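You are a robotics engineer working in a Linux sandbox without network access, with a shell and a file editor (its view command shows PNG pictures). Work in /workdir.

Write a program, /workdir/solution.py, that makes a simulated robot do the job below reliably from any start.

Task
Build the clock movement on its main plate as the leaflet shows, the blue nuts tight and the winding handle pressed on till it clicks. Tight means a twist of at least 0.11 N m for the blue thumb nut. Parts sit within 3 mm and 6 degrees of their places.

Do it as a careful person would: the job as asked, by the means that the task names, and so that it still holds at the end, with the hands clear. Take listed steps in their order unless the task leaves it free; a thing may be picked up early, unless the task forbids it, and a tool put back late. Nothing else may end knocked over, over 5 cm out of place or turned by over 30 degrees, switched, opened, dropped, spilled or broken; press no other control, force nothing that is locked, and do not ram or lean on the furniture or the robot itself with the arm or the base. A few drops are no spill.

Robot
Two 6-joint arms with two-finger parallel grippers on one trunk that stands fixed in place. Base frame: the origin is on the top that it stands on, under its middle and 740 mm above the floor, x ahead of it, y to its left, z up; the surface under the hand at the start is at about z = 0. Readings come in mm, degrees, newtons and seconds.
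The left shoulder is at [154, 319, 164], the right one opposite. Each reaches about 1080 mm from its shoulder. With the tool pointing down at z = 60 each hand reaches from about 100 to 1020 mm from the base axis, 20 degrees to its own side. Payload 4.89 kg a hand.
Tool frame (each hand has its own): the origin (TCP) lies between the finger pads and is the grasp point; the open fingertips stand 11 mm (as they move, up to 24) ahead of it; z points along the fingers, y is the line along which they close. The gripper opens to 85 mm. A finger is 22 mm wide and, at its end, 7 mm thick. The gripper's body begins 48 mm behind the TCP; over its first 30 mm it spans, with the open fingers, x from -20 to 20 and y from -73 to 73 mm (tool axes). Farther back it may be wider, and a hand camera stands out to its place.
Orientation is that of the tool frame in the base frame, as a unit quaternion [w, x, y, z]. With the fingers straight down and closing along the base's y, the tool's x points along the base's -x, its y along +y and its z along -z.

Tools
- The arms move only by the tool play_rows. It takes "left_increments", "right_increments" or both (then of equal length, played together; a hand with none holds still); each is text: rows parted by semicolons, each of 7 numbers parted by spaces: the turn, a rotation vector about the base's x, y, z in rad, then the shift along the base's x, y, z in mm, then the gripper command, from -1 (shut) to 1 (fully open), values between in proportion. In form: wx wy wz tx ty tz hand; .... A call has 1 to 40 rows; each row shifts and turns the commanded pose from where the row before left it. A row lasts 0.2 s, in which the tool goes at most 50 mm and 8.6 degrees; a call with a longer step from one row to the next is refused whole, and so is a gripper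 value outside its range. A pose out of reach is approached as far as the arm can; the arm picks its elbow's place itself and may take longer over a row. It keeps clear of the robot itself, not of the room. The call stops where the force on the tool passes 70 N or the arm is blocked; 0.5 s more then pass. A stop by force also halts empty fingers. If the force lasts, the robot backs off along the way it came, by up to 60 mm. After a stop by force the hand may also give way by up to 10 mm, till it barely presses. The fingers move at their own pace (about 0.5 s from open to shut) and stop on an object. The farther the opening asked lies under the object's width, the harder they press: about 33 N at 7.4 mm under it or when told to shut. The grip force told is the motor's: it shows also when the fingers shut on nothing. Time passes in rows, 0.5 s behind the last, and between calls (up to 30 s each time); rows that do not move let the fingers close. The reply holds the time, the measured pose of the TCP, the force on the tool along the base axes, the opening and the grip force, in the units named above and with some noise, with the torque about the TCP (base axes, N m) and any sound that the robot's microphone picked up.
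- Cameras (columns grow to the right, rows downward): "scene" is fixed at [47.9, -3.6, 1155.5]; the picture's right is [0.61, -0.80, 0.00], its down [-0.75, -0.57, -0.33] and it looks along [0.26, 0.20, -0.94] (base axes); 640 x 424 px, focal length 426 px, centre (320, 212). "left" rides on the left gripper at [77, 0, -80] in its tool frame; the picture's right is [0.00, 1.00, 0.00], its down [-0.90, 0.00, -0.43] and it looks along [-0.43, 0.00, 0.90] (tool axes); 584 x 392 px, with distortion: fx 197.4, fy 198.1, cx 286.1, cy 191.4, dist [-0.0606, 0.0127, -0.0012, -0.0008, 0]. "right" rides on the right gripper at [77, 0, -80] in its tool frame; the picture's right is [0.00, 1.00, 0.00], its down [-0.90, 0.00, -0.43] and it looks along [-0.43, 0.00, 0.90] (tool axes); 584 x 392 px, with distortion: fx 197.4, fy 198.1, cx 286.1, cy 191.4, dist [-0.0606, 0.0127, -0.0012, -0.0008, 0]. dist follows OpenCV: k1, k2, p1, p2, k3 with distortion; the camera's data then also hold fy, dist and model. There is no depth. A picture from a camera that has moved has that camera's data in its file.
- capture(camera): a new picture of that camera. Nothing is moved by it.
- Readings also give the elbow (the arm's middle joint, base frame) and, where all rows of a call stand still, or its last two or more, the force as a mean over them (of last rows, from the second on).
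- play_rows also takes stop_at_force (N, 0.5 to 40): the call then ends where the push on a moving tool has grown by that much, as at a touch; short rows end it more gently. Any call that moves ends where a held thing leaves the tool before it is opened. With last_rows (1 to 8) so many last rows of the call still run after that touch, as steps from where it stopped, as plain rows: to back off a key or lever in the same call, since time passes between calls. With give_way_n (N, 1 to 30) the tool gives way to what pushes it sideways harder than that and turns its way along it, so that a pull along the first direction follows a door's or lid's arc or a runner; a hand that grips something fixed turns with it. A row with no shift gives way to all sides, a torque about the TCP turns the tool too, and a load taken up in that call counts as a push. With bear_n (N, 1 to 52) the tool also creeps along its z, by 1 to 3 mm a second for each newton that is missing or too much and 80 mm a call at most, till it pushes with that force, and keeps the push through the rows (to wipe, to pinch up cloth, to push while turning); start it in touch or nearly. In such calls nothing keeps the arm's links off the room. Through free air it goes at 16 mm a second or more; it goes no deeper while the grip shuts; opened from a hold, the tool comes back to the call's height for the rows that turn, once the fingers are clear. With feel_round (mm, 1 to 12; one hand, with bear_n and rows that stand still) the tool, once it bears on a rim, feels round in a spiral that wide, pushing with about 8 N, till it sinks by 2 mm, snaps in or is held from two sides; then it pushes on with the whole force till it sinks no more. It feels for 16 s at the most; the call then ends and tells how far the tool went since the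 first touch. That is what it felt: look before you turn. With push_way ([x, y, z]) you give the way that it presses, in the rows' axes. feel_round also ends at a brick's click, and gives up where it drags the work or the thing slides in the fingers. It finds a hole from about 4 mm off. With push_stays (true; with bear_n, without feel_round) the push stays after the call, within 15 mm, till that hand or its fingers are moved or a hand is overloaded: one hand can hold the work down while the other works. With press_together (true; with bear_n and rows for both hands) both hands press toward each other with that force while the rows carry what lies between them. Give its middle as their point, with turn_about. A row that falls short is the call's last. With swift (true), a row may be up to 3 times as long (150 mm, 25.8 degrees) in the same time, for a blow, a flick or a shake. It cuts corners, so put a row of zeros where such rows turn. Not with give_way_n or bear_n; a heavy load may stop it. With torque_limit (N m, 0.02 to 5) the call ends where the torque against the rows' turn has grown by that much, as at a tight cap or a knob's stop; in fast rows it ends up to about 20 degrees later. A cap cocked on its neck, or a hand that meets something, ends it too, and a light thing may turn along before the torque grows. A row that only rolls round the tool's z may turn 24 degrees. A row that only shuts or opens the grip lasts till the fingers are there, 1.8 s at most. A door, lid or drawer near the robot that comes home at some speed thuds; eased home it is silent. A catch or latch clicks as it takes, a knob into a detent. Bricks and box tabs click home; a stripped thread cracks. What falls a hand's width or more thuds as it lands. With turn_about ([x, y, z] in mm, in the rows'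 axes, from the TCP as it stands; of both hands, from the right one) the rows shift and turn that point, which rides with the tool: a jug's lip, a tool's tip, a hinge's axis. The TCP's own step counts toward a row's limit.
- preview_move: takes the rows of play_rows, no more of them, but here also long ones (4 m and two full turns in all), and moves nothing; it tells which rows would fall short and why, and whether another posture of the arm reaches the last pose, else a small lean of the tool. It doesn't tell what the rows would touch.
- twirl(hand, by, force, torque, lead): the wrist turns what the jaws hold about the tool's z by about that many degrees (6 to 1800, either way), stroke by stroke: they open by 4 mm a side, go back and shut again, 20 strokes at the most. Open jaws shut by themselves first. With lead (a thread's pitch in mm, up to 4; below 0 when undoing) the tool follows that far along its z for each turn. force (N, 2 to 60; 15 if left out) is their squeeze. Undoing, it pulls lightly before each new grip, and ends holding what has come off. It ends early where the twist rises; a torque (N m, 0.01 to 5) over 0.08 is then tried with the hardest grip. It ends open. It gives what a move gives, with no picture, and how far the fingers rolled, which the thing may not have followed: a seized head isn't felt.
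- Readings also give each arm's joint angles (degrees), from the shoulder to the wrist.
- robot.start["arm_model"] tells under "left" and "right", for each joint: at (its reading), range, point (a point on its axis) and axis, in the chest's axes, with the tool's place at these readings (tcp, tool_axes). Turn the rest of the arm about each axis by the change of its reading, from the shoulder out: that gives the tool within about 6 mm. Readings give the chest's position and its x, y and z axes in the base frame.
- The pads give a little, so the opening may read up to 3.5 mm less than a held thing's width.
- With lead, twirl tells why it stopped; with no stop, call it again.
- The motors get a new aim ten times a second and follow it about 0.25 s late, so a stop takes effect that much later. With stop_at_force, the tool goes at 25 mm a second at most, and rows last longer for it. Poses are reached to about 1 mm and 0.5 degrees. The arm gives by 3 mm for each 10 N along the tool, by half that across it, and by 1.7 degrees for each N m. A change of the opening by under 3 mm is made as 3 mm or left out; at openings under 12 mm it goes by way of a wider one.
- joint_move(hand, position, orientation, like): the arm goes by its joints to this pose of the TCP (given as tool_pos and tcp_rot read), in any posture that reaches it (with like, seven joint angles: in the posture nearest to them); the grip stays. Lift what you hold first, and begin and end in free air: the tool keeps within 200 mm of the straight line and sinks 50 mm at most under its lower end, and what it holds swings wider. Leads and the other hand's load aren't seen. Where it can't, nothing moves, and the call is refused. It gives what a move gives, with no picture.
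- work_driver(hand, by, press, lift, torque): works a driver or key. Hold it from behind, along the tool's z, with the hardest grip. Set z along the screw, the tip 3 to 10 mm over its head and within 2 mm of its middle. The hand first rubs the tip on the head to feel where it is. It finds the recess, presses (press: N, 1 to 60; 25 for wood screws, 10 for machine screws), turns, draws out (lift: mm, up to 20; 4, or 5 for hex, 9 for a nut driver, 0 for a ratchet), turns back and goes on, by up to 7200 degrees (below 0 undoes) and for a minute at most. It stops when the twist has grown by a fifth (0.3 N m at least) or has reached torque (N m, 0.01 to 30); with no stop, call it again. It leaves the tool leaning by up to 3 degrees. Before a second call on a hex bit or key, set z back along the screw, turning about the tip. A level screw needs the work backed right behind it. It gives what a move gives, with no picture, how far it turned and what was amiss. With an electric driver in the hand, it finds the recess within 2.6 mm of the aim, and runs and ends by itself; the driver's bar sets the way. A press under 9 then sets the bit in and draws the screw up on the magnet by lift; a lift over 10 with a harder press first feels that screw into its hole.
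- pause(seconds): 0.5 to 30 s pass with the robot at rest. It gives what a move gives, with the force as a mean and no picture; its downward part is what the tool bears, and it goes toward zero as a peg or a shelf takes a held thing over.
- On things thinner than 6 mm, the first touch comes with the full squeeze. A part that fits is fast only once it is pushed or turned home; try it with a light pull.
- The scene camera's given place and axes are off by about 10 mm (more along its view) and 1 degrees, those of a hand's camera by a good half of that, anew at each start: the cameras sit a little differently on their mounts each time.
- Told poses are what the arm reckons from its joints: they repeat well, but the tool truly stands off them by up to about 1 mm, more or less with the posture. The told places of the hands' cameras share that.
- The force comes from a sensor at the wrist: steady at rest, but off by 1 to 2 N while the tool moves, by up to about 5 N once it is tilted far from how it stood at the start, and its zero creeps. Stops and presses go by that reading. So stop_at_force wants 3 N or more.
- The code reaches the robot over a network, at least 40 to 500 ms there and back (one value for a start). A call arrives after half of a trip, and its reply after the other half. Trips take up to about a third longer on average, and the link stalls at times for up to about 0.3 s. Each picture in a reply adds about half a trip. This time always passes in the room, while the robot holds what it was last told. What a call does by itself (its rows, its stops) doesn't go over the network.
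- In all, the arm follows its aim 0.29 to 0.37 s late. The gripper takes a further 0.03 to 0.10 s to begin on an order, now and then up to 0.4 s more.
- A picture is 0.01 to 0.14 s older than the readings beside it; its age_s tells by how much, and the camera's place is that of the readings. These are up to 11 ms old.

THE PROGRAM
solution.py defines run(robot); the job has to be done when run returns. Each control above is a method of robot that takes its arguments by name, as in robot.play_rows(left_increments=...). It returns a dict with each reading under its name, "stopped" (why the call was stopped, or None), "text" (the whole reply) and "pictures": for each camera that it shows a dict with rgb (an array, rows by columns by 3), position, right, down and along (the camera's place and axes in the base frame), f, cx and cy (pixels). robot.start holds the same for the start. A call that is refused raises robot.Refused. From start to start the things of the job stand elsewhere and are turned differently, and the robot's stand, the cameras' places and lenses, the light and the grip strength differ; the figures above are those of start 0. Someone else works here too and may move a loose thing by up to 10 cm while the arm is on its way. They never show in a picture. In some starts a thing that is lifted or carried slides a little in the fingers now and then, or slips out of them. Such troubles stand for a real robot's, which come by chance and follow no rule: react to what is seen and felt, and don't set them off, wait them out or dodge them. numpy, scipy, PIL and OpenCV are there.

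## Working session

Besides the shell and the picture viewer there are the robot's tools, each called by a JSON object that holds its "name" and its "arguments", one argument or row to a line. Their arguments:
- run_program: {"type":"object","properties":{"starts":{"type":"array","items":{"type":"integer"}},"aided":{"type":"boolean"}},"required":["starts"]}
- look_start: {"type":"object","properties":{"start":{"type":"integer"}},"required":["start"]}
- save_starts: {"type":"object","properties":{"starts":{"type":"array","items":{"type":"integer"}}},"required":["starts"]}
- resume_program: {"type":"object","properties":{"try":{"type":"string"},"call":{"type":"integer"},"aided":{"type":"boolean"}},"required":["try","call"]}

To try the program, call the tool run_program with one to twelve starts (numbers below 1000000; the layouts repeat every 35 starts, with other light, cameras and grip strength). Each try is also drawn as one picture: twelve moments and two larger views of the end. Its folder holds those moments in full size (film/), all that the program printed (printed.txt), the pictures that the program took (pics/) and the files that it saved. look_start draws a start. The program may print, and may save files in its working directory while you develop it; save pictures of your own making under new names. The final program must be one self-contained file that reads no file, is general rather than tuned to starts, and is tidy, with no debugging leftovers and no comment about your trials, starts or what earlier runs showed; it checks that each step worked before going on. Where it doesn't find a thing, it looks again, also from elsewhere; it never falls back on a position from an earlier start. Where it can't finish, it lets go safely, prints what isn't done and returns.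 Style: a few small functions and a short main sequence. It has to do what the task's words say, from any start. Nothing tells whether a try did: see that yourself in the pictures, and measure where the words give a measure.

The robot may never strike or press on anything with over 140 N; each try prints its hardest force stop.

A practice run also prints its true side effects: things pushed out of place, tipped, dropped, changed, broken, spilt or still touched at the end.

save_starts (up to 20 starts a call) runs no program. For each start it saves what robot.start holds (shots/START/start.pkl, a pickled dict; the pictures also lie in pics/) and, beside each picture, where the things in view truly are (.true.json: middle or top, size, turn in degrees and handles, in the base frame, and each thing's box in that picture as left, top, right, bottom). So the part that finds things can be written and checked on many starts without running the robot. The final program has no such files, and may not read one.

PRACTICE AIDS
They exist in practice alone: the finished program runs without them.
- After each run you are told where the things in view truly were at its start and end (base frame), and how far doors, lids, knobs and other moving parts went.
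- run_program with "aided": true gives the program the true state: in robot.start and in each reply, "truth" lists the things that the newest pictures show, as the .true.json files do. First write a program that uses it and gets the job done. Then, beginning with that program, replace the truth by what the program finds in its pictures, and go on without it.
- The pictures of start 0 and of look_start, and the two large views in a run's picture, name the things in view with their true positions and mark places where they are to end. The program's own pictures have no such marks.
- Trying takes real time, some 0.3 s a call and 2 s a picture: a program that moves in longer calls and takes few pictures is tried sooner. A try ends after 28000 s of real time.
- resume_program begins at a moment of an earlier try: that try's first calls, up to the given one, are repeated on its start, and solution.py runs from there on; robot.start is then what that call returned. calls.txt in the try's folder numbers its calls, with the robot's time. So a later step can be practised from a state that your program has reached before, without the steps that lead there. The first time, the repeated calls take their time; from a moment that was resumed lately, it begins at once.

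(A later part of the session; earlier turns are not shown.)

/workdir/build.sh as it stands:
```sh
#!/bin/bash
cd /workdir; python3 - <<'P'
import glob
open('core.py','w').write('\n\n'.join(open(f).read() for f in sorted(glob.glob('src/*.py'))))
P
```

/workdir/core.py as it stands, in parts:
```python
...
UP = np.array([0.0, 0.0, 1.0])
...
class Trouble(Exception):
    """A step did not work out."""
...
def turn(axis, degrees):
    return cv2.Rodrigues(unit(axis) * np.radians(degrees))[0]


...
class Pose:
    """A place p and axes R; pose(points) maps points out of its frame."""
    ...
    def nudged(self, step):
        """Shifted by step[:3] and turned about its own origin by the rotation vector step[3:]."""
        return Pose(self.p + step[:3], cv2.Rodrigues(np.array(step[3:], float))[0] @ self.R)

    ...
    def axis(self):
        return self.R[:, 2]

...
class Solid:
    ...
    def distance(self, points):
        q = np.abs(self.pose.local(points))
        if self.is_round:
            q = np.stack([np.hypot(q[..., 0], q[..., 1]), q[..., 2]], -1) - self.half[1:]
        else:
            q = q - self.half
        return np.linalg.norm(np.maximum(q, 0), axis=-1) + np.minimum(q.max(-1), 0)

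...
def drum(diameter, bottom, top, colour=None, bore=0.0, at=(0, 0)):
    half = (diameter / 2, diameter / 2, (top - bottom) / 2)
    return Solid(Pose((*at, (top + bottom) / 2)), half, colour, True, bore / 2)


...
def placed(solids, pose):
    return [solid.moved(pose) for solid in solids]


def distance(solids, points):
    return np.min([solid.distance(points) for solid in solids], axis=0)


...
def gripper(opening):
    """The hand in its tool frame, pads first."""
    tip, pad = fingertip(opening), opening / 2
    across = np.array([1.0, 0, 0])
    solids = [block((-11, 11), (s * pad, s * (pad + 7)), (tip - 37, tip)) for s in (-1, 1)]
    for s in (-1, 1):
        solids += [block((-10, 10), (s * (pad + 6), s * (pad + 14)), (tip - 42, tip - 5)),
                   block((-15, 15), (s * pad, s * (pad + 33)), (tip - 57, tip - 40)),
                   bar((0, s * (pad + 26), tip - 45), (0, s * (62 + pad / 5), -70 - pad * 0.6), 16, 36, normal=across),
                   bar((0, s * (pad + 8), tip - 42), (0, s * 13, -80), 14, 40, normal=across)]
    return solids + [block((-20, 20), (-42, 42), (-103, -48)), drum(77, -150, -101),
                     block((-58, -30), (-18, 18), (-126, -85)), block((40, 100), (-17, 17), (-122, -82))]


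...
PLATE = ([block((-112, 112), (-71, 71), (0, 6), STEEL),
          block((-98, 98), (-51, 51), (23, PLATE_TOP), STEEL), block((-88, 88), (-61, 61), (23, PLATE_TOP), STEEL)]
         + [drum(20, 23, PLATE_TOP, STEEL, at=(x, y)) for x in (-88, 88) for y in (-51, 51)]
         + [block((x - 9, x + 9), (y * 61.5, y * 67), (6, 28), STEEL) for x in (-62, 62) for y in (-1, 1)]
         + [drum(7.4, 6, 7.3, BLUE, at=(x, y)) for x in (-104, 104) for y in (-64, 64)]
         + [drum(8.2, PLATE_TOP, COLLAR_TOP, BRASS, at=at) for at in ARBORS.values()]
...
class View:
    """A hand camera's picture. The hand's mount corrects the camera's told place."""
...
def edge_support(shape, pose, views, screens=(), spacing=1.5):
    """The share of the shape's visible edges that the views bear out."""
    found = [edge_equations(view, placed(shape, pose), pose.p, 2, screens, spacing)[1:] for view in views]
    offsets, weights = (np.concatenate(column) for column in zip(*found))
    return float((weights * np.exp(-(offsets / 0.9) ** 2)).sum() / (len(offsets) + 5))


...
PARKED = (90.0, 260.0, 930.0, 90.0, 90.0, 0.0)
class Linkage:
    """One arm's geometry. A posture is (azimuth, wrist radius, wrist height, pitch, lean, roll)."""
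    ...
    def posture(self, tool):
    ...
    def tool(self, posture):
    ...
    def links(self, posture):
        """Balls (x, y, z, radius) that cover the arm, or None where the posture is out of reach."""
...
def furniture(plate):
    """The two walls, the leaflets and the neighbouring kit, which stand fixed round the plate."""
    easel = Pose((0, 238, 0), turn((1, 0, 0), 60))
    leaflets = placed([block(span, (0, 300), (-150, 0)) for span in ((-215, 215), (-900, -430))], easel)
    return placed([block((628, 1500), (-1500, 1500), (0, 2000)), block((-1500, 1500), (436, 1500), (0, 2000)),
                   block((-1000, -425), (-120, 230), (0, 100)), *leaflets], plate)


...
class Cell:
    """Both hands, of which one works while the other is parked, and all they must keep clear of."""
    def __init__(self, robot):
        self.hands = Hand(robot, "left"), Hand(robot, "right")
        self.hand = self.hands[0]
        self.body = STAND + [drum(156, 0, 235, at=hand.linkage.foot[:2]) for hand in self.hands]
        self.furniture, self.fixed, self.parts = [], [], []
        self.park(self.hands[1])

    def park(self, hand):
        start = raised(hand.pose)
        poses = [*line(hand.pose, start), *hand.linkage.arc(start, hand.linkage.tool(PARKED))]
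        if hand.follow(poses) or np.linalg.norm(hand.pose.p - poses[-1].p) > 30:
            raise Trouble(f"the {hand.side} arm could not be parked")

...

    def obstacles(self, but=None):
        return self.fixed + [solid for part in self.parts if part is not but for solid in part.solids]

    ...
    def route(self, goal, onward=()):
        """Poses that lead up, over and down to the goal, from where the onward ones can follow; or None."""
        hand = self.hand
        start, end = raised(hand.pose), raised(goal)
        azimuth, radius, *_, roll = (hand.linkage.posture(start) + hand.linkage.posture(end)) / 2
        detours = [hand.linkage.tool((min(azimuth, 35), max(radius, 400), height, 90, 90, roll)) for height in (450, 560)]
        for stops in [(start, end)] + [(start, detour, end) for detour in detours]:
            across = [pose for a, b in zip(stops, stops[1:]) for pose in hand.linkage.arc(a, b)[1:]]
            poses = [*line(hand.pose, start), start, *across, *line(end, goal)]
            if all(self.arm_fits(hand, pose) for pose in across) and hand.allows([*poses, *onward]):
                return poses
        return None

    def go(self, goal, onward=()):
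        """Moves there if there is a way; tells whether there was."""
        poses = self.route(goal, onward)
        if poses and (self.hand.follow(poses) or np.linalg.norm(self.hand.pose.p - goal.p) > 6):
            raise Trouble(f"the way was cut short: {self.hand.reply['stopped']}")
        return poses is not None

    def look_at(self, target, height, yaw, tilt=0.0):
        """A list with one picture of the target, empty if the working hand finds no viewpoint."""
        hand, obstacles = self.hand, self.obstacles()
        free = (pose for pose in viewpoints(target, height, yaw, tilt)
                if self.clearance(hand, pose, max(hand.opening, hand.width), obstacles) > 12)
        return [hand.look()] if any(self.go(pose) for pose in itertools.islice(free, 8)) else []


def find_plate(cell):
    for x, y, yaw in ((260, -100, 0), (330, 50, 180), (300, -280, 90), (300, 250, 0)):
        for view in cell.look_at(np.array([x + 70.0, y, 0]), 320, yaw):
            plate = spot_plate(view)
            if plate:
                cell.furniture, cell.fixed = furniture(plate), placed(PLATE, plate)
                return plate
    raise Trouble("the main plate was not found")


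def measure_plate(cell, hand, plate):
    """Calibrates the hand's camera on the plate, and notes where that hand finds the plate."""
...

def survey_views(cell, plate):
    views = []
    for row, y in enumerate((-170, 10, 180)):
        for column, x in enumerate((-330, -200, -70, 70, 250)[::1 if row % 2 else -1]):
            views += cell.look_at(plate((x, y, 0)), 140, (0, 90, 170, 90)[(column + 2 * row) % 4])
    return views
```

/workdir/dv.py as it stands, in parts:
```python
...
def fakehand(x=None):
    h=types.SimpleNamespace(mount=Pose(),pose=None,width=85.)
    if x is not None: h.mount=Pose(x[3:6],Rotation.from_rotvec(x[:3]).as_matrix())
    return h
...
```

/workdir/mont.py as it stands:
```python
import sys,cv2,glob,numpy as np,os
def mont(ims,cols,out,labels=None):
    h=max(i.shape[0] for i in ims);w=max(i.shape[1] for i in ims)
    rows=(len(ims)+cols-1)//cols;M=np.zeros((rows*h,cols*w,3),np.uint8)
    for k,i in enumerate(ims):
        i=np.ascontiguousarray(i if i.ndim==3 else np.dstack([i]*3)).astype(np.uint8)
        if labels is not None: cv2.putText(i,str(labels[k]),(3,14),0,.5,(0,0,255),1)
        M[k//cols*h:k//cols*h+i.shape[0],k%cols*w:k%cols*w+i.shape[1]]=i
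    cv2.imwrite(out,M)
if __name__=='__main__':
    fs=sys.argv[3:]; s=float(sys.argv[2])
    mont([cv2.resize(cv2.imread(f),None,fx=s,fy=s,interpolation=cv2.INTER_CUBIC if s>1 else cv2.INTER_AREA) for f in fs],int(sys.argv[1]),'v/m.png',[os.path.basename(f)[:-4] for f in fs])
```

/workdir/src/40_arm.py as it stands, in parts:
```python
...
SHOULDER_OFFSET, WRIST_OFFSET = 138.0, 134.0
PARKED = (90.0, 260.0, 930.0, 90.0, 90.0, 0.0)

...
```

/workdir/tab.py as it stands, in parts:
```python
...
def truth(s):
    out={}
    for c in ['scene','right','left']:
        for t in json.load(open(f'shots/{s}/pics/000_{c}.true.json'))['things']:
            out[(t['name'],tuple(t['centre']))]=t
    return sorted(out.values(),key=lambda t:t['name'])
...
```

View /workdir/runs/016_start0/film.png

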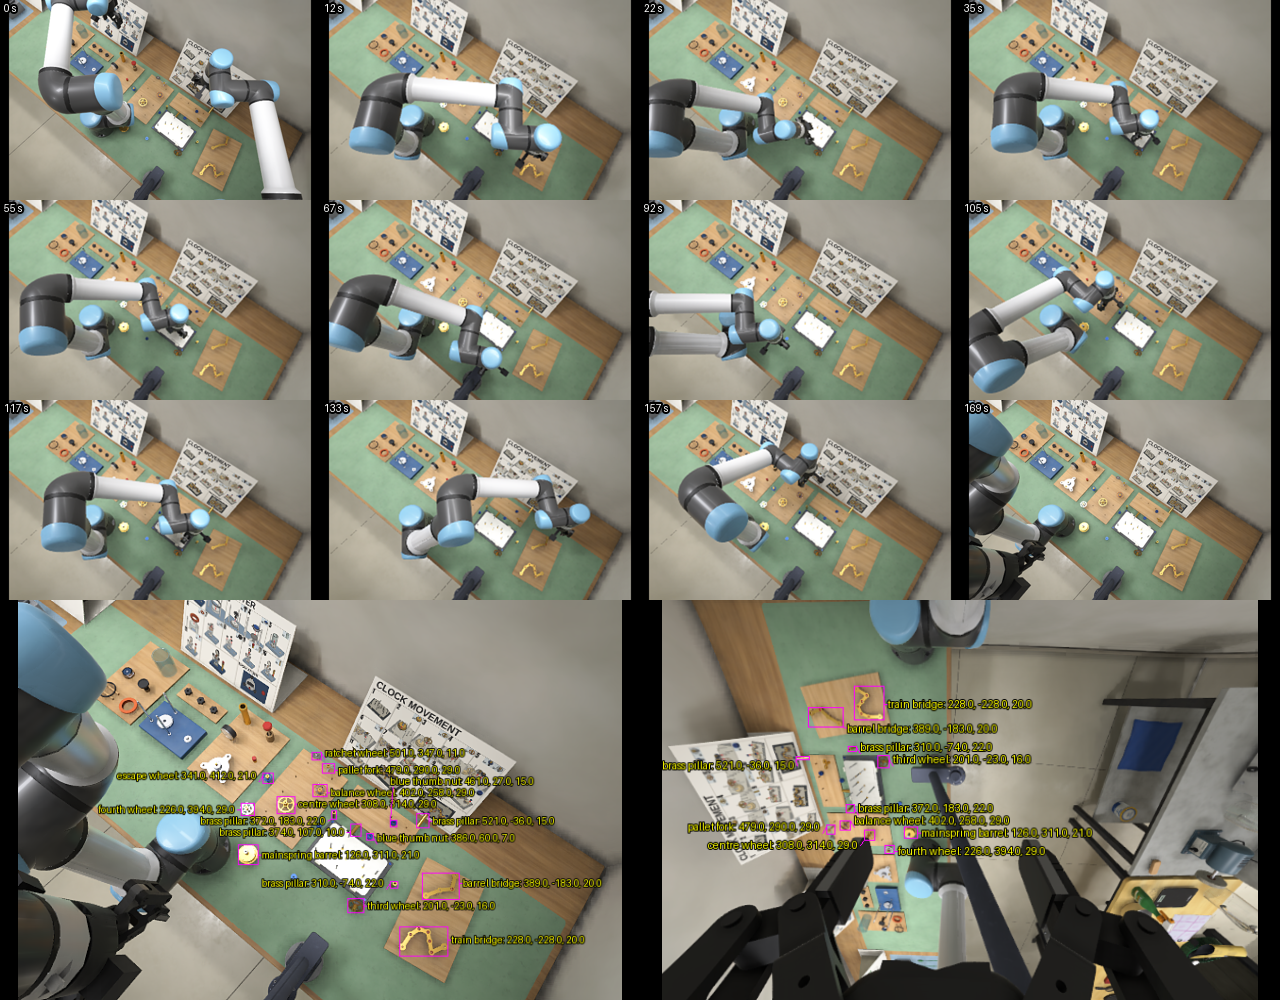

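```bash
cd /workdir
cat > fake.py <<'E'
"""kinematic stand-in for the robot (offline planning tests)"""
import pickle,numpy as np
from core import *
class Fake:
    class Refused(Exception): pass
    def __init__(s,start):
        s.start=start; s.state={k:v for k,v in start.items() if k.startswith(('left_','right_'))}; s.lk={h:Linkage(start,h) for h in('left','right')}
        s.rows=0; s.previews=0; s.trace=[]
    def pose(s,h):
        w,x,y,z=s.state[h+'_tcp_rot']; return Pose(s.state[h+'_tool_pos'],Rotation.from_quat([x,y,z,w]).as_matrix())
    def steps(s,k):
        h='left' if 'left_increments' in k else 'right'
        r=np.array([[float(v) for v in t.split()] for t in k[h+'_increments'].split(';')]); p=s.pose(h); out=[]
        for v in r: p=p.nudged(np.r_[v[3:6],v[:3]]); out.append(p)
        return h,out,r[-1,6]
    def play_rows(s,**k):
        h,ps,g=s.steps(k); p=ps[-1]; s.rows+=len(ps); s.trace+=[(h,q) for q in ps]
        s.state[h+'_tool_pos']=list(p.p); s.state[h+'_tcp_rot']=list(np.roll(Rotation.from_matrix(p.R).as_quat(),1)); s.state[h+'_grip_width']=(g+1)*42.5
        return dict(s.state,stopped=None)
    def preview_move(s,**k):
        h,ps,g=s.steps(k); s.previews+=1; o='left' if h=='right' else 'right'
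        for p in ps:
            w=p.p-242*p.axis
            if s.lk[h].links(s.lk[h].posture(p)) is None: return dict(text='reach')
            if p.p[2]<300 and (np.linalg.norm((p.p-s.lk[h].foot)[:2])<224 and p.axis[2]<-.95 or np.linalg.norm((p.p-s.lk[o].foot)[:2])<140 or np.linalg.norm(p.p[:2])<100): return dict(text='guard')
        return dict(text='every row is in reach')
    def capture(s,camera):
        return dict(pictures={camera:s.start['pictures'][camera]})
def start(n): return pickle.load(open(f'shots/{n}/start.pkl','rb'))
E
python3 - <<'E'
import re
s=open('/workdir/src/50_cell.py').read()
old=s[s.index("    def park(self, hand):"):s.index("    def obstacles(")]
new='''    def park(self):
        if not self.go(self.hand.linkage.tool(PARKED)):
            raise Trouble(f"the {self.hand.side} arm could not be parked")

    def use(self, hand):
        if hand is not self.hand:
            self.park()
            self.hand = hand

'''
s=s.replace(old,new)
s=s.replace("""        self.hand = self.hands[0]
        self.body""","""        self.hand = self.hands[1]
        self.body""").replace("        self.park(self.hands[1])\n","")
old=s[s.index("        azimuth, radius, *_, roll"):s.index("            across = ")]
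new='''        azimuth, radius, *_, roll = (hand.linkage.posture(start) + hand.linkage.posture(end)) / 2
        detours = [hand.linkage.tool((min(azimuth, most), max(radius, 400), height, 90, 90, roll))
                   for most in (35, 10) for height in (450, 600, 800)]
        for stops in [(start, end)] + [(start, detour, end) for detour in detours]:
'''
s=s.replace(old,new)
s=s.replace('''def find_plate(cell):
''','''def find_plate(cell):
    cell.use(cell.hands[0])
''')
open('/workdir/src/50_cell.py','w').write(s)
E
./build.sh; cat > t.py <<'E'
from dv import *
from fake import *
import time
P=pickle.load(open('plates0.pkl','rb'))
for n in (0,1,4,9,10,16,25,30):
    t=time.time();r=Fake(start(n)); cell=Cell(r); L,R=cell.hands
    plate=Pose((P[n][0]+8,P[n][1],0),turn(UP,-90))
    cell.furniture, cell.fixed = furniture(plate), placed(PLATE, plate)
    out=[]
    for h in (L,R):
        cell.use(h); c=0
        for x, y, yaw, tilt in ((-45, 0, -80, 0), (0, 0, -30, 25), (45, 10, 0, 0), (-45, -10, 30, 0),(45, 0, 80, 0), (0, 0, 120, 25), (0, 0, 170, 0)):
            c+=len(cell.look_at(plate((x, y, 26)), 100, yaw, tilt))
        m=''
        for y in (-170,10,180):
            for x in (-330,-200,-70,70,250):
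                tg=plate((x,y,0)); v=cell.look_at(tg,140,90)
                m+=('%3d '%np.linalg.norm(h.pose.p-tg) if v else '  - ')
            m+='|'
        out.append((c,m))
    cell.park()
    print(n,plate.p[:2],r.rows,r.previews,round(time.time()-t));[print('   ',*o) for o in out]
E
python3 t.py
```

```text
0 [283.  70.] 653 47 1
    7 264 198 140 140 140 |140 140 140 140 140 |140 140 140 140 140 |
    7 198 140 140 140 198 |140 140 140 140 140 |156 140 140 140 140 |
1 [274.  91.] 670 48 1
    7 264 198 140 140 140 |140 140 140 140 140 |140 140 140 140 140 |
    7 198 166 140 140 264 |140 140 140 140 156 |156 140 140 140 140 |
4 [ 301. -320.] 695 47 1
    7 140 140 156 198 234 |140 140 140 140 198 |140 140 140 156 264 |
    7 140 140 156 234 156 |140 140 140 140 140 |140 140 140 140 140 |
9 [244.  16.] 658 56 1
    7 264 166 140 166 156 |156 140 140 140 140 |140 140 140 140 140 |
    7 198 140 140 140 198 |140 140 140 140 140 |140 140 140 140 140 |
10 [316.  85.] 649 47 1
    7 198 156 140 140 140 |140 140 140 140 140 |140 140 140 140 140 |
    7 198 140 140 140 198 |140 140 140 140 140 |198 140 140 140 140 |
16 [223.  16.] 645 93 2
    7 264 166 156 156 140 |156 140 140 140 140 |140 140 140 140 140 |
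    7 198 140 156 156 234 |140 140 140 140 140 |140 140 140 140 140 |
25 [ 307. -332.] 698 47 1
    7 140 140 156 198 264 |140 140 140 140 234 |140 140 140 198 264 |
    7 140 140 156 234 156 |140 140 140 140 140 |140 140 140 140 140 |
30 [256.  67.] 650 71 1
    7 264 198 140 156 140 |156 140 140 140 140 |140 140 140 140 140 |
    7 234 140 140 156 234 |140 140 140 140 156 |166 140 140 140 140 |
```

```bash
cd /workdir && python3 - <<'E'
s=open('/workdir/src/50_cell.py').read()
s=s[:s.index("def survey_views(")]+'''def survey_views(cell, hand):
    """Pictures of those stretches of the bench that lie handier for this hand than for the other."""
    views = []
    for row, y in enumerate((-170, 10, 180)):
        for column, x in enumerate((-330, -200, -70, 70, 240)[::1 if row % 2 else -1]):
            target = hand.plate((x, y, 0))
            if cell.by_ease(target)[0] is hand:
                views += cell.look_at(target, 140, (0, 90, 170, -90)[(column + 2 * row) % 4])
    return views


def close_views(cell, target):
    return [view for yaw in (-110, 0, 110) for view in cell.look_at(target, 65, yaw)]
'''
s=s.replace('''    def obstacles(''','''    def by_ease(self, point):
        """The hands, the one that works more easily at this point first."""
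        return sorted(self.hands, key=lambda hand: abs(np.linalg.norm((point - hand.linkage.foot)[:2]) - 540))

    def obstacles(''')
open('/workdir/src/50_cell.py','w').write(s)
E
./build.sh; cat > t.py <<'E'
from dv import *
from fake import *
P=pickle.load(open('plates0.pkl','rb'))
o=[]
for n in range(35):
    r=Fake(start(n)); cell=Cell(r); L,R=cell.hands
    plate=Pose((P[n][0]+8,P[n][1],0),turn(UP,-90)); F=furniture(plate)
    cell.use(L)
    o.append(min(round((s.distance(l[:,:3])-l[:,3]).min()) for h,p in r.trace for l in [R.linkage.links(R.linkage.posture(p))] for s in F))
print(o)
E
python3 t.py
cat > solution.py <<'E'
import sys,time,pickle,types; sys.path.insert(0,'/workdir')
from core import *
np.set_printoptions(precision=2,suppress=True,linewidth=200)
def run(robot):
    t0=time.time(); truth={}
    log=[]; tag=['find']
    class Rec:
        def __getattr__(s,n): return getattr(robot,n)
        def capture(s,camera):
            r=robot.capture(camera=camera); h=cell.hand
            log.append((camera,r['pictures'][camera],h.pose.p,h.pose.R,h.width,tag[0]))
            for t in r.get('truth',[]): truth[t['name'],tuple(np.round(np.array(t['centre'])/6))]=t
            return r
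    cell=Cell(Rec()); L,R=cell.hands; out=[]
    try:
        plate=find_plate(cell)
        for h in (L,R):
            tag[0]='cal'; v=measure_plate(cell,h,plate); plate=h.plate
            out.append((h.plate.p.round(1).tolist(),round(edge_support(PLATE,h.plate,v,spacing=3),2),len(v)))
            tag[0]='survey'; survey_views(cell,h)
        things=[t for t in truth.values() if 'leaflet' not in t['name'] and 'plate' not in t['name']]
        cell.parts=[types.SimpleNamespace(solids=[drum(50,0,52,at=t['centre'][:2])]) for t in things if 'bridge' not in t['name']]
        odd=[t for t in things if t['tilt']>8]
        odd.sort(key=lambda t:cell.by_ease(np.array(t['centre']))[0] is L)
        for t in odd:
            cell.use(cell.by_ease(np.array(t['centre']))[0]); tag[0]='close %s %d %d'%(t['name'],*t['centre'][:2])
            close_views(cell,np.array(t['centre'],float))
        print(out,len(things),int(time.time()-t0))
    finally:
        pickle.dump(dict(log=log,truth=list(truth.values()),start=robot.start,hands={h.side:(h.mount.p,h.mount.R,h.plate.p,h.plate.R) for h in cell.hands if h.plate}),open('survey.pkl','wb'))
E
df -h /workdir | tail -1; du -sh runs/016_start4
```

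```text
[19, -11, 29, 73, 169, 87, 114, 23, 100, 57, 13, 33, 112, 71, 15, 76, 66, 96, 37, 126, 29, 47, 70, 75, 118, 129, 85, 25, 106, 106, 25, 6, 88, 91, 98]
/dev/vda        252G  1.8G   80G   3% /
37M	runs/016_start4
```

```bash
cd /workdir && cat > t.py <<'E'
from dv import *
from fake import *
import core
for PK in ((90.0, 260.0, 930.0, 90.0, 90.0, 0.0),(90.0, 300.0, 930.0, 90.0, 90.0, 0.0),(80.0, 280.0, 950.0, 90.0, 90.0, 0.0)):
  core.PARKED=PK
  for n in (1,31,10):
    r=Fake(start(n)); cell=Cell(r); L,R=cell.hands
    cell.use(L)
    print(n,[round((l[:,1]-l[:,3]).min()) for h,p in r.trace for l in [R.linkage.links(R.linkage.posture(p))]][::2],R.pose.p)
E
python3 t.py
```

```text
1 [-459, -461, -471, -486, -504, -521, -536, -546, -547, -539, -513, -513] [ -73.9 -160.1  688. ]
31 [-453, -460, -477, -498, -518, -535, -546, -549, -540, -513, -513] [ -74.1 -159.8  688. ]
10 [-447, -449, -456, -468, -483, -498, -513, -524, -529, -527, -513, -513] [ -73.9 -160.3  688. ]
1 [-459, -460, -468, -480, -494, -507, -517, -522, -520, -507, -482, -482] [ -73.9 -120.1  688. ]
31 [-453, -458, -473, -489, -505, -517, -524, -522, -509, -482, -482] [ -74.1 -119.8  688. ]
10 [-447, -448, -453, -462, -474, -486, -495, -501, -500, -488, -482, -482] [ -73.9 -120.3  688. ]
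1 [-459, -461, -471, -485, -499, -512, -521, -523, -514, -485, -458, -458] [ -23.24 -121.08  708.  ]
31 [-453, -460, -477, -495, -511, -522, -526, -517, -488, -458, -458] [ -23.44 -120.78  708.  ]
10 [-447, -449, -456, -467, -480, -492, -500, -501, -490, -458, -458] [ -23.24 -121.28  708.  ]
```

```bash
cd /workdir && python3 - <<'E'
s=open('/workdir/src/50_cell.py').read()
s=s.replace('''        if not self.go(self.hand.linkage.tool(PARKED)):
''','''        if not all(self.go(self.hand.linkage.tool(posture)) for posture in (RAISED, PARKED)):
''')
open('/workdir/src/50_cell.py','w').write(s)
s=open('/workdir/src/40_arm.py').read()
s=s.replace("PARKED = (90.0, 260.0, 930.0, 90.0, 90.0, 0.0)","RAISED, PARKED = (20, 380, 880, 90, 90, 0), (90, 280, 935, 90, 90, 0)")
open('/workdir/src/40_arm.py','w').write(s)
E
./build.sh; cat > t.py <<'E'
from dv import *
from fake import *
o=[]
for n in range(35):
    r=Fake(start(n)); cell=Cell(r); L,R=cell.hands
    cell.use(L)
    a=[round((l[:,1]-l[:,3]).min()) for h,p in r.trace for l in [R.linkage.links(R.linkage.posture(p))]]
    o.append((a[0],min(a)))
print(o,r.rows)
E
python3 t.py
```

```text
[(-411, -486), (-459, -486), (-424, -486), (-478, -486), (-692, -692), (-574, -574), (-485, -491), (-432, -486), (-485, -491), (-485, -491), (-447, -486), (-439, -486), (-479, -486), (-481, -486), (-438, -486), (-477, -491), (-479, -491), (-485, -491), (-446, -486), (-485, -493), (-483, -486), (-509, -509), (-463, -486), (-481, -492), (-473, -487), (-679, -679), (-478, -491), (-450, -486), (-478, -487), (-481, -489), (-434, -486), (-453, -487), (-482, -486), (-527, -527), (-483, -486)] 31
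```

{"name": "run_program", "arguments": {
  "starts": [0,1,2,3],
  "aided": true
}}

```text
start 0: the program ran to its end; ended at 299 s after 137 calls; force stops 0; side effects: none; picture: runs/017_start0/film.png
truly, at the start (base frame, mm): mainspring barrel middle [126.0, 311.0, 21.0], turned -10.0 degrees; centre wheel middle [308.0, 314.0, 29.0], turned -37.0 degrees; third wheel middle [201.0, -23.0, 16.0], turned 137.0 degrees; escape wheel middle [341.0, 412.0, 21.0], turned 172.0 degrees; pallet fork middle [479.0, 290.0, 29.0], turned -92.0 degrees; balance wheel middle [402.0, 258.0, 29.0], turned -90.0 degrees; ratchet wheel middle [501.0, 347.0, 11.0], turned -103.0 degrees; barrel bridge middle [389.0, -183.0, 20.0], turned -82.0 degrees; train bridge middle [228.0, -228.0, 20.0], turned -82.0 degrees; brass pillar middle [310.0, -74.0, 22.0], turned 165.0 degrees; brass pillar middle [521.0, -36.0, 15.0], turned -40.0 degrees; brass pillar middle [372.0, 183.0, 22.0], turned 127.0 degrees; brass pillar middle [374.0, 107.0, 10.0], turned 65.0 degrees; blue thumb nut middle [386.0, 60.0, 7.0], turned 46.0 degrees; blue thumb nut middle [461.0, 27.0, 15.0], turned -76.0 degrees; blue thumb nut middle [156.0, 162.0, 7.0], turned 178.0 degrees
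truly, at the end (base frame, mm): mainspring barrel middle [126.0, 311.0, 21.0], turned -10.0 degrees; centre wheel middle [308.0, 314.0, 29.0], turned -37.0 degrees; third wheel middle [201.0, -23.0, 16.0], turned 137.0 degrees; fourth wheel middle [226.0, 394.0, 29.0], turned 165.0 degrees; escape wheel middle [341.0, 412.0, 21.0], turned 172.0 degrees; pallet fork middle [479.0, 290.0, 29.0], turned -92.0 degrees; balance wheel middle [402.0, 258.0, 29.0], turned -90.0 degrees; ratchet wheel middle [501.0, 347.0, 11.0], turned -103.0 degrees; barrel bridge middle [389.0, -183.0, 20.0], turned -82.0 degrees; train bridge middle [228.0, -228.0, 20.0], turned -82.0 degrees; brass pillar middle [310.0, -74.0, 22.0], turned 165.0 degrees; brass pillar middle [521.0, -36.0, 15.0], turned -40.0 degrees; brass pillar middle [372.0, 183.0, 22.0], turned 127.0 degrees; brass pillar middle [374.0, 107.0, 10.0], turned 65.0 degrees; blue thumb nut middle [386.0, 60.0, 7.0], turned 46.0 degrees; blue thumb nut middle [461.0, 27.0, 15.0], turned -76.0 degrees
[([292.3, 70.6, -1.1], 0.68, 7), ([291.3, 70.0, -0.8], 0.65, 7)] 17 254

start 1: the program ran to its end; ended at 223 s after 129 calls; force stops 0; side effects: none; picture: runs/017_start1/film.png
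truly, at the start (base frame, mm): mainspring barrel middle [105.0, 275.0, 21.0], turned 31.0 degrees; centre wheel middle [206.0, 68.0, 21.0], turned 149.0 degrees; third wheel middle [526.0, 404.0, 21.0], turned -26.0 degrees; fourth wheel middle [276.0, 199.0, 21.0], turned -116.0 degrees; escape wheel middle [121.0, 65.0, 21.0], turned 32.0 degrees; pallet fork middle [184.0, 301.0, 21.0], turned -89.0 degrees; balance wheel middle [360.0, 322.0, 29.0], turned 142.0 degrees; ratchet wheel middle [290.0, 366.0, 14.0], turned -142.0 degrees; barrel bridge middle [345.0, -177.0, 20.0], turned -91.0 degrees; train bridge middle [179.0, -195.0, 20.0], turned -91.0 degrees; brass pillar middle [416.0, 138.0, 30.0], turned 144.0 degrees; brass pillar middle [322.0, 202.0, 13.0], turned -173.0 degrees; brass pillar middle [260.0, -66.0, 22.0], turned -26.0 degrees; brass pillar middle [492.0, 60.0, 30.0], turned -143.0 degrees; blue thumb nut middle [371.0, 126.0, 7.0], turned -157.0 degrees; blue thumb nut middle [487.0, 136.0, 15.0], turned -71.0 degrees
truly, at the end (base frame, mm): mainspring barrel middle [105.0, 275.0, 21.0], turned 31.0 degrees; centre wheel middle [206.0, 68.0, 21.0], turned 149.0 degrees; third wheel middle [526.0, 404.0, 21.0], turned -26.0 degrees; fourth wheel middle [276.0, 199.0, 21.0], turned -116.0 degrees; escape wheel middle [121.0, 65.0, 21.0], turned 32.0 degrees; pallet fork middle [184.0, 301.0, 21.0], turned -89.0 degrees; balance wheel middle [360.0, 322.0, 29.0], turned 142.0 degrees; ratchet wheel middle [290.0, 366.0, 14.0], turned -142.0 degrees; barrel bridge middle [345.0, -177.0, 20.0], turned -91.0 degrees; train bridge middle [179.0, -195.0, 20.0], turned -91.0 degrees; brass pillar middle [416.0, 138.0, 30.0], turned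 144.0 degrees; brass pillar middle [322.0, 202.0, 13.0], turned -173.0 degrees; brass pillar middle [260.0, -66.0, 22.0], turned -26.0 degrees; brass pillar middle [492.0, 60.0, 30.0], turned -143.0 degrees; blue thumb nut middle [371.0, 126.0, 7.0], turned -157.0 degrees; blue thumb nut middle [487.0, 136.0, 15.0], turned -71.0 degrees
[([291.4, 69.3, -0.9], 0.67, 7), ([291.7, 69.8, -1.4], 0.69, 7)] 16 204

start 2: the program ran to its end; ended at 237 s after 119 calls; force stops 0; side effects: none; picture: runs/017_start2/film.png
truly, at the start (base frame, mm): mainspring barrel middle [411.0, 404.0, 27.0], turned -13.0 degrees; centre wheel middle [261.0, 192.0, 21.0], turned 104.0 degrees; third wheel middle [170.0, 215.0, 21.0], turned 6.0 degrees; fourth wheel middle [452.0, 251.0, 29.0], turned -171.0 degrees; escape wheel middle [529.0, 433.0, 21.0], turned -179.0 degrees; pallet fork middle [206.0, 67.0, 21.0], turned -58.0 degrees; balance wheel middle [315.0, 273.0, 29.0], turned -151.0 degrees; ratchet wheel middle [484.0, 335.0, 14.0], turned 175.0 degrees; barrel bridge middle [422.0, -167.0, 20.0], turned -86.0 degrees; train bridge middle [258.0, -200.0, 20.0], turned -86.0 degrees; brass pillar middle [458.0, 168.0, 30.0], turned 48.0 degrees; brass pillar middle [449.0, 36.0, 30.0], turned 32.0 degrees; brass pillar middle [318.0, 191.0, 22.0], turned -136.0 degrees; brass pillar middle [281.0, -34.0, 28.0], turned -69.0 degrees; blue thumb nut middle [385.0, 186.0, 9.0], turned -102.0 degrees; blue thumb nut middle [403.0, 57.0, 15.0], turned -85.0 degrees
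truly, at the end (base frame, mm): mainspring barrel middle [411.0, 404.0, 27.0], turned -13.0 degrees; centre wheel middle [261.0, 192.0, 21.0], turned 104.0 degrees; third wheel middle [170.0, 215.0, 21.0], turned 6.0 degrees; fourth wheel middle [452.0, 251.0, 29.0], turned -171.0 degrees; escape wheel middle [529.0, 433.0, 21.0], turned -179.0 degrees; pallet fork middle [206.0, 67.0, 21.0], turned -58.0 degrees; balance wheel middle [315.0, 273.0, 29.0], turned -151.0 degrees; ratchet wheel middle [484.0, 335.0, 14.0], turned 175.0 degrees; barrel bridge middle [422.0, -167.0, 20.0], turned -86.0 degrees; train bridge middle [258.0, -200.0, 20.0], turned -86.0 degrees; brass pillar middle [458.0, 168.0, 30.0], turned 48.0 degrees; brass pillar middle [449.0, 36.0, 30.0], turned 32.0 degrees; brass pillar middle [318.0, 191.0, 22.0], turned -136.0 degrees; brass pillar middle [281.0, -34.0, 28.0], turned -69.0 degrees; blue thumb nut middle [385.0, 186.0, 9.0], turned -102.0 degrees; blue thumb nut middle [403.0, 57.0, 15.0], turned -85.0 degrees
[([292.2, 70.5, -1.1], 0.66, 7), ([291.4, 69.6, -1.1], 0.68, 7)] 16 206

start 3: the program ran to its end; ended at 186 s after 112 calls; force stops 0; side effects: none; picture: runs/017_start3/film.png
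truly, at the start (base frame, mm): mainspring barrel middle [122.0, 207.0, 21.0], turned -98.0 degrees; centre wheel middle [198.0, -8.0, 18.0], turned 117.0 degrees; third wheel middle [363.0, 192.0, 29.0], turned -169.0 degrees; fourth wheel middle [323.0, 294.0, 29.0], turned -25.0 degrees; escape wheel middle [274.0, 193.0, 29.0], turned -51.0 degrees; pallet fork middle [463.0, 127.0, 29.0], turned -70.0 degrees; balance wheel middle [446.0, 187.0, 29.0], turned 74.0 degrees; ratchet wheel middle [524.0, 234.0, 6.0], turned -151.0 degrees; barrel bridge middle [394.0, -268.0, 20.0], turned -80.0 degrees; train bridge middle [234.0, -317.0, 20.0], turned -80.0 degrees; brass pillar middle [441.0, -144.0, 30.0], turned 101.0 degrees; brass pillar middle [522.0, 308.0, 22.0], turned 17.0 degrees; brass pillar middle [509.0, -83.0, 22.0], turned 149.0 degrees; brass pillar middle [362.0, -115.0, 28.0], turned -45.0 degrees; blue thumb nut middle [154.0, -30.0, 7.0], turned 178.0 degrees; blue thumb nut middle [133.0, 24.0, 7.0], turned 107.0 degrees
truly, at the end (base frame, mm): mainspring barrel middle [122.0, 207.0, 21.0], turned -98.0 degrees; centre wheel middle [198.0, -8.0, 18.0], turned 117.0 degrees; third wheel middle [363.0, 192.0, 29.0], turned -169.0 degrees; fourth wheel middle [323.0, 294.0, 29.0], turned -25.0 degrees; pallet fork middle [463.0, 127.0, 29.0], turned -70.0 degrees; balance wheel middle [446.0, 187.0, 29.0], turned 74.0 degrees; ratchet wheel middle [524.0, 234.0, 6.0], turned -151.0 degrees; barrel bridge middle [394.0, -268.0, 20.0], turned -80.0 degrees; train bridge middle [234.0, -317.0, 20.0], turned -80.0 degrees; brass pillar middle [441.0, -144.0, 30.0], turned 101.0 degrees; brass pillar middle [522.0, 308.0, 22.0], turned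 17.0 degrees; brass pillar middle [509.0, -83.0, 22.0], turned 149.0 degrees; brass pillar middle [362.0, -115.0, 28.0], turned -45.0 degrees; blue thumb nut middle [154.0, -30.0, 7.0], turned 178.0 degrees; blue thumb nut middle [133.0, 24.0, 7.0], turned 107.0 degrees; blue thumb nut middle [89.0, 67.0, 7.0], turned 110.0 degrees
[([292.3, -29.9, -0.6], 0.65, 7), ([291.0, -30.8, -1.0], 0.68, 7)] 16 168
```

```bash
cd /workdir && cat > sv.py <<'E'
"""load survey data"""
from dv import *
def load(n):
    f=sorted(glob.glob(f'runs/*_start{n}/survey.pkl'))[-1]; d=pickle.load(open(f,'rb')); H={}
    for s,(a,b,c,e) in d['hands'].items():
        h=fakehand(); h.mount=Pose(a,b); h.plate=Pose(c,e); h.side=s; H[s]=h
    V=[]
    for cam,pic,p,R,w,tag in d['log']:
        h=H[cam]; h.pose=Pose(p,R); h.width=w; v=View(pic,h); v.tag=tag; V.append(v)
    return types.SimpleNamespace(views=V,hands=H,truth=d['truth'],start=d['start'],plate=H['left'].plate)
E
cat > t.py <<'E'
from sv import *
d=load(3)
V=[v for v in d.views if v.tag=='survey']
mont([cv2.resize(v.rgb[:,:,::-1],None,fx=.66,fy=.66,interpolation=cv2.INTER_AREA) for v in V],4,'v/m.png',[v.hand.side for v in V])
for n in range(4):
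    print([(t['name'],t['tilt']) for t in load(n).truth if t['tilt']>3])
E
python3 t.py
```

```text
[('third wheel', 55), ('ratchet wheel', 25), ('brass pillar', 66), ('brass pillar', 79)]
[('brass pillar', 87), ('blue thumb nut', 10)]
[('mainspring barrel', 14), ('blue thumb nut', 90)]
[('centre wheel', 46)]
```

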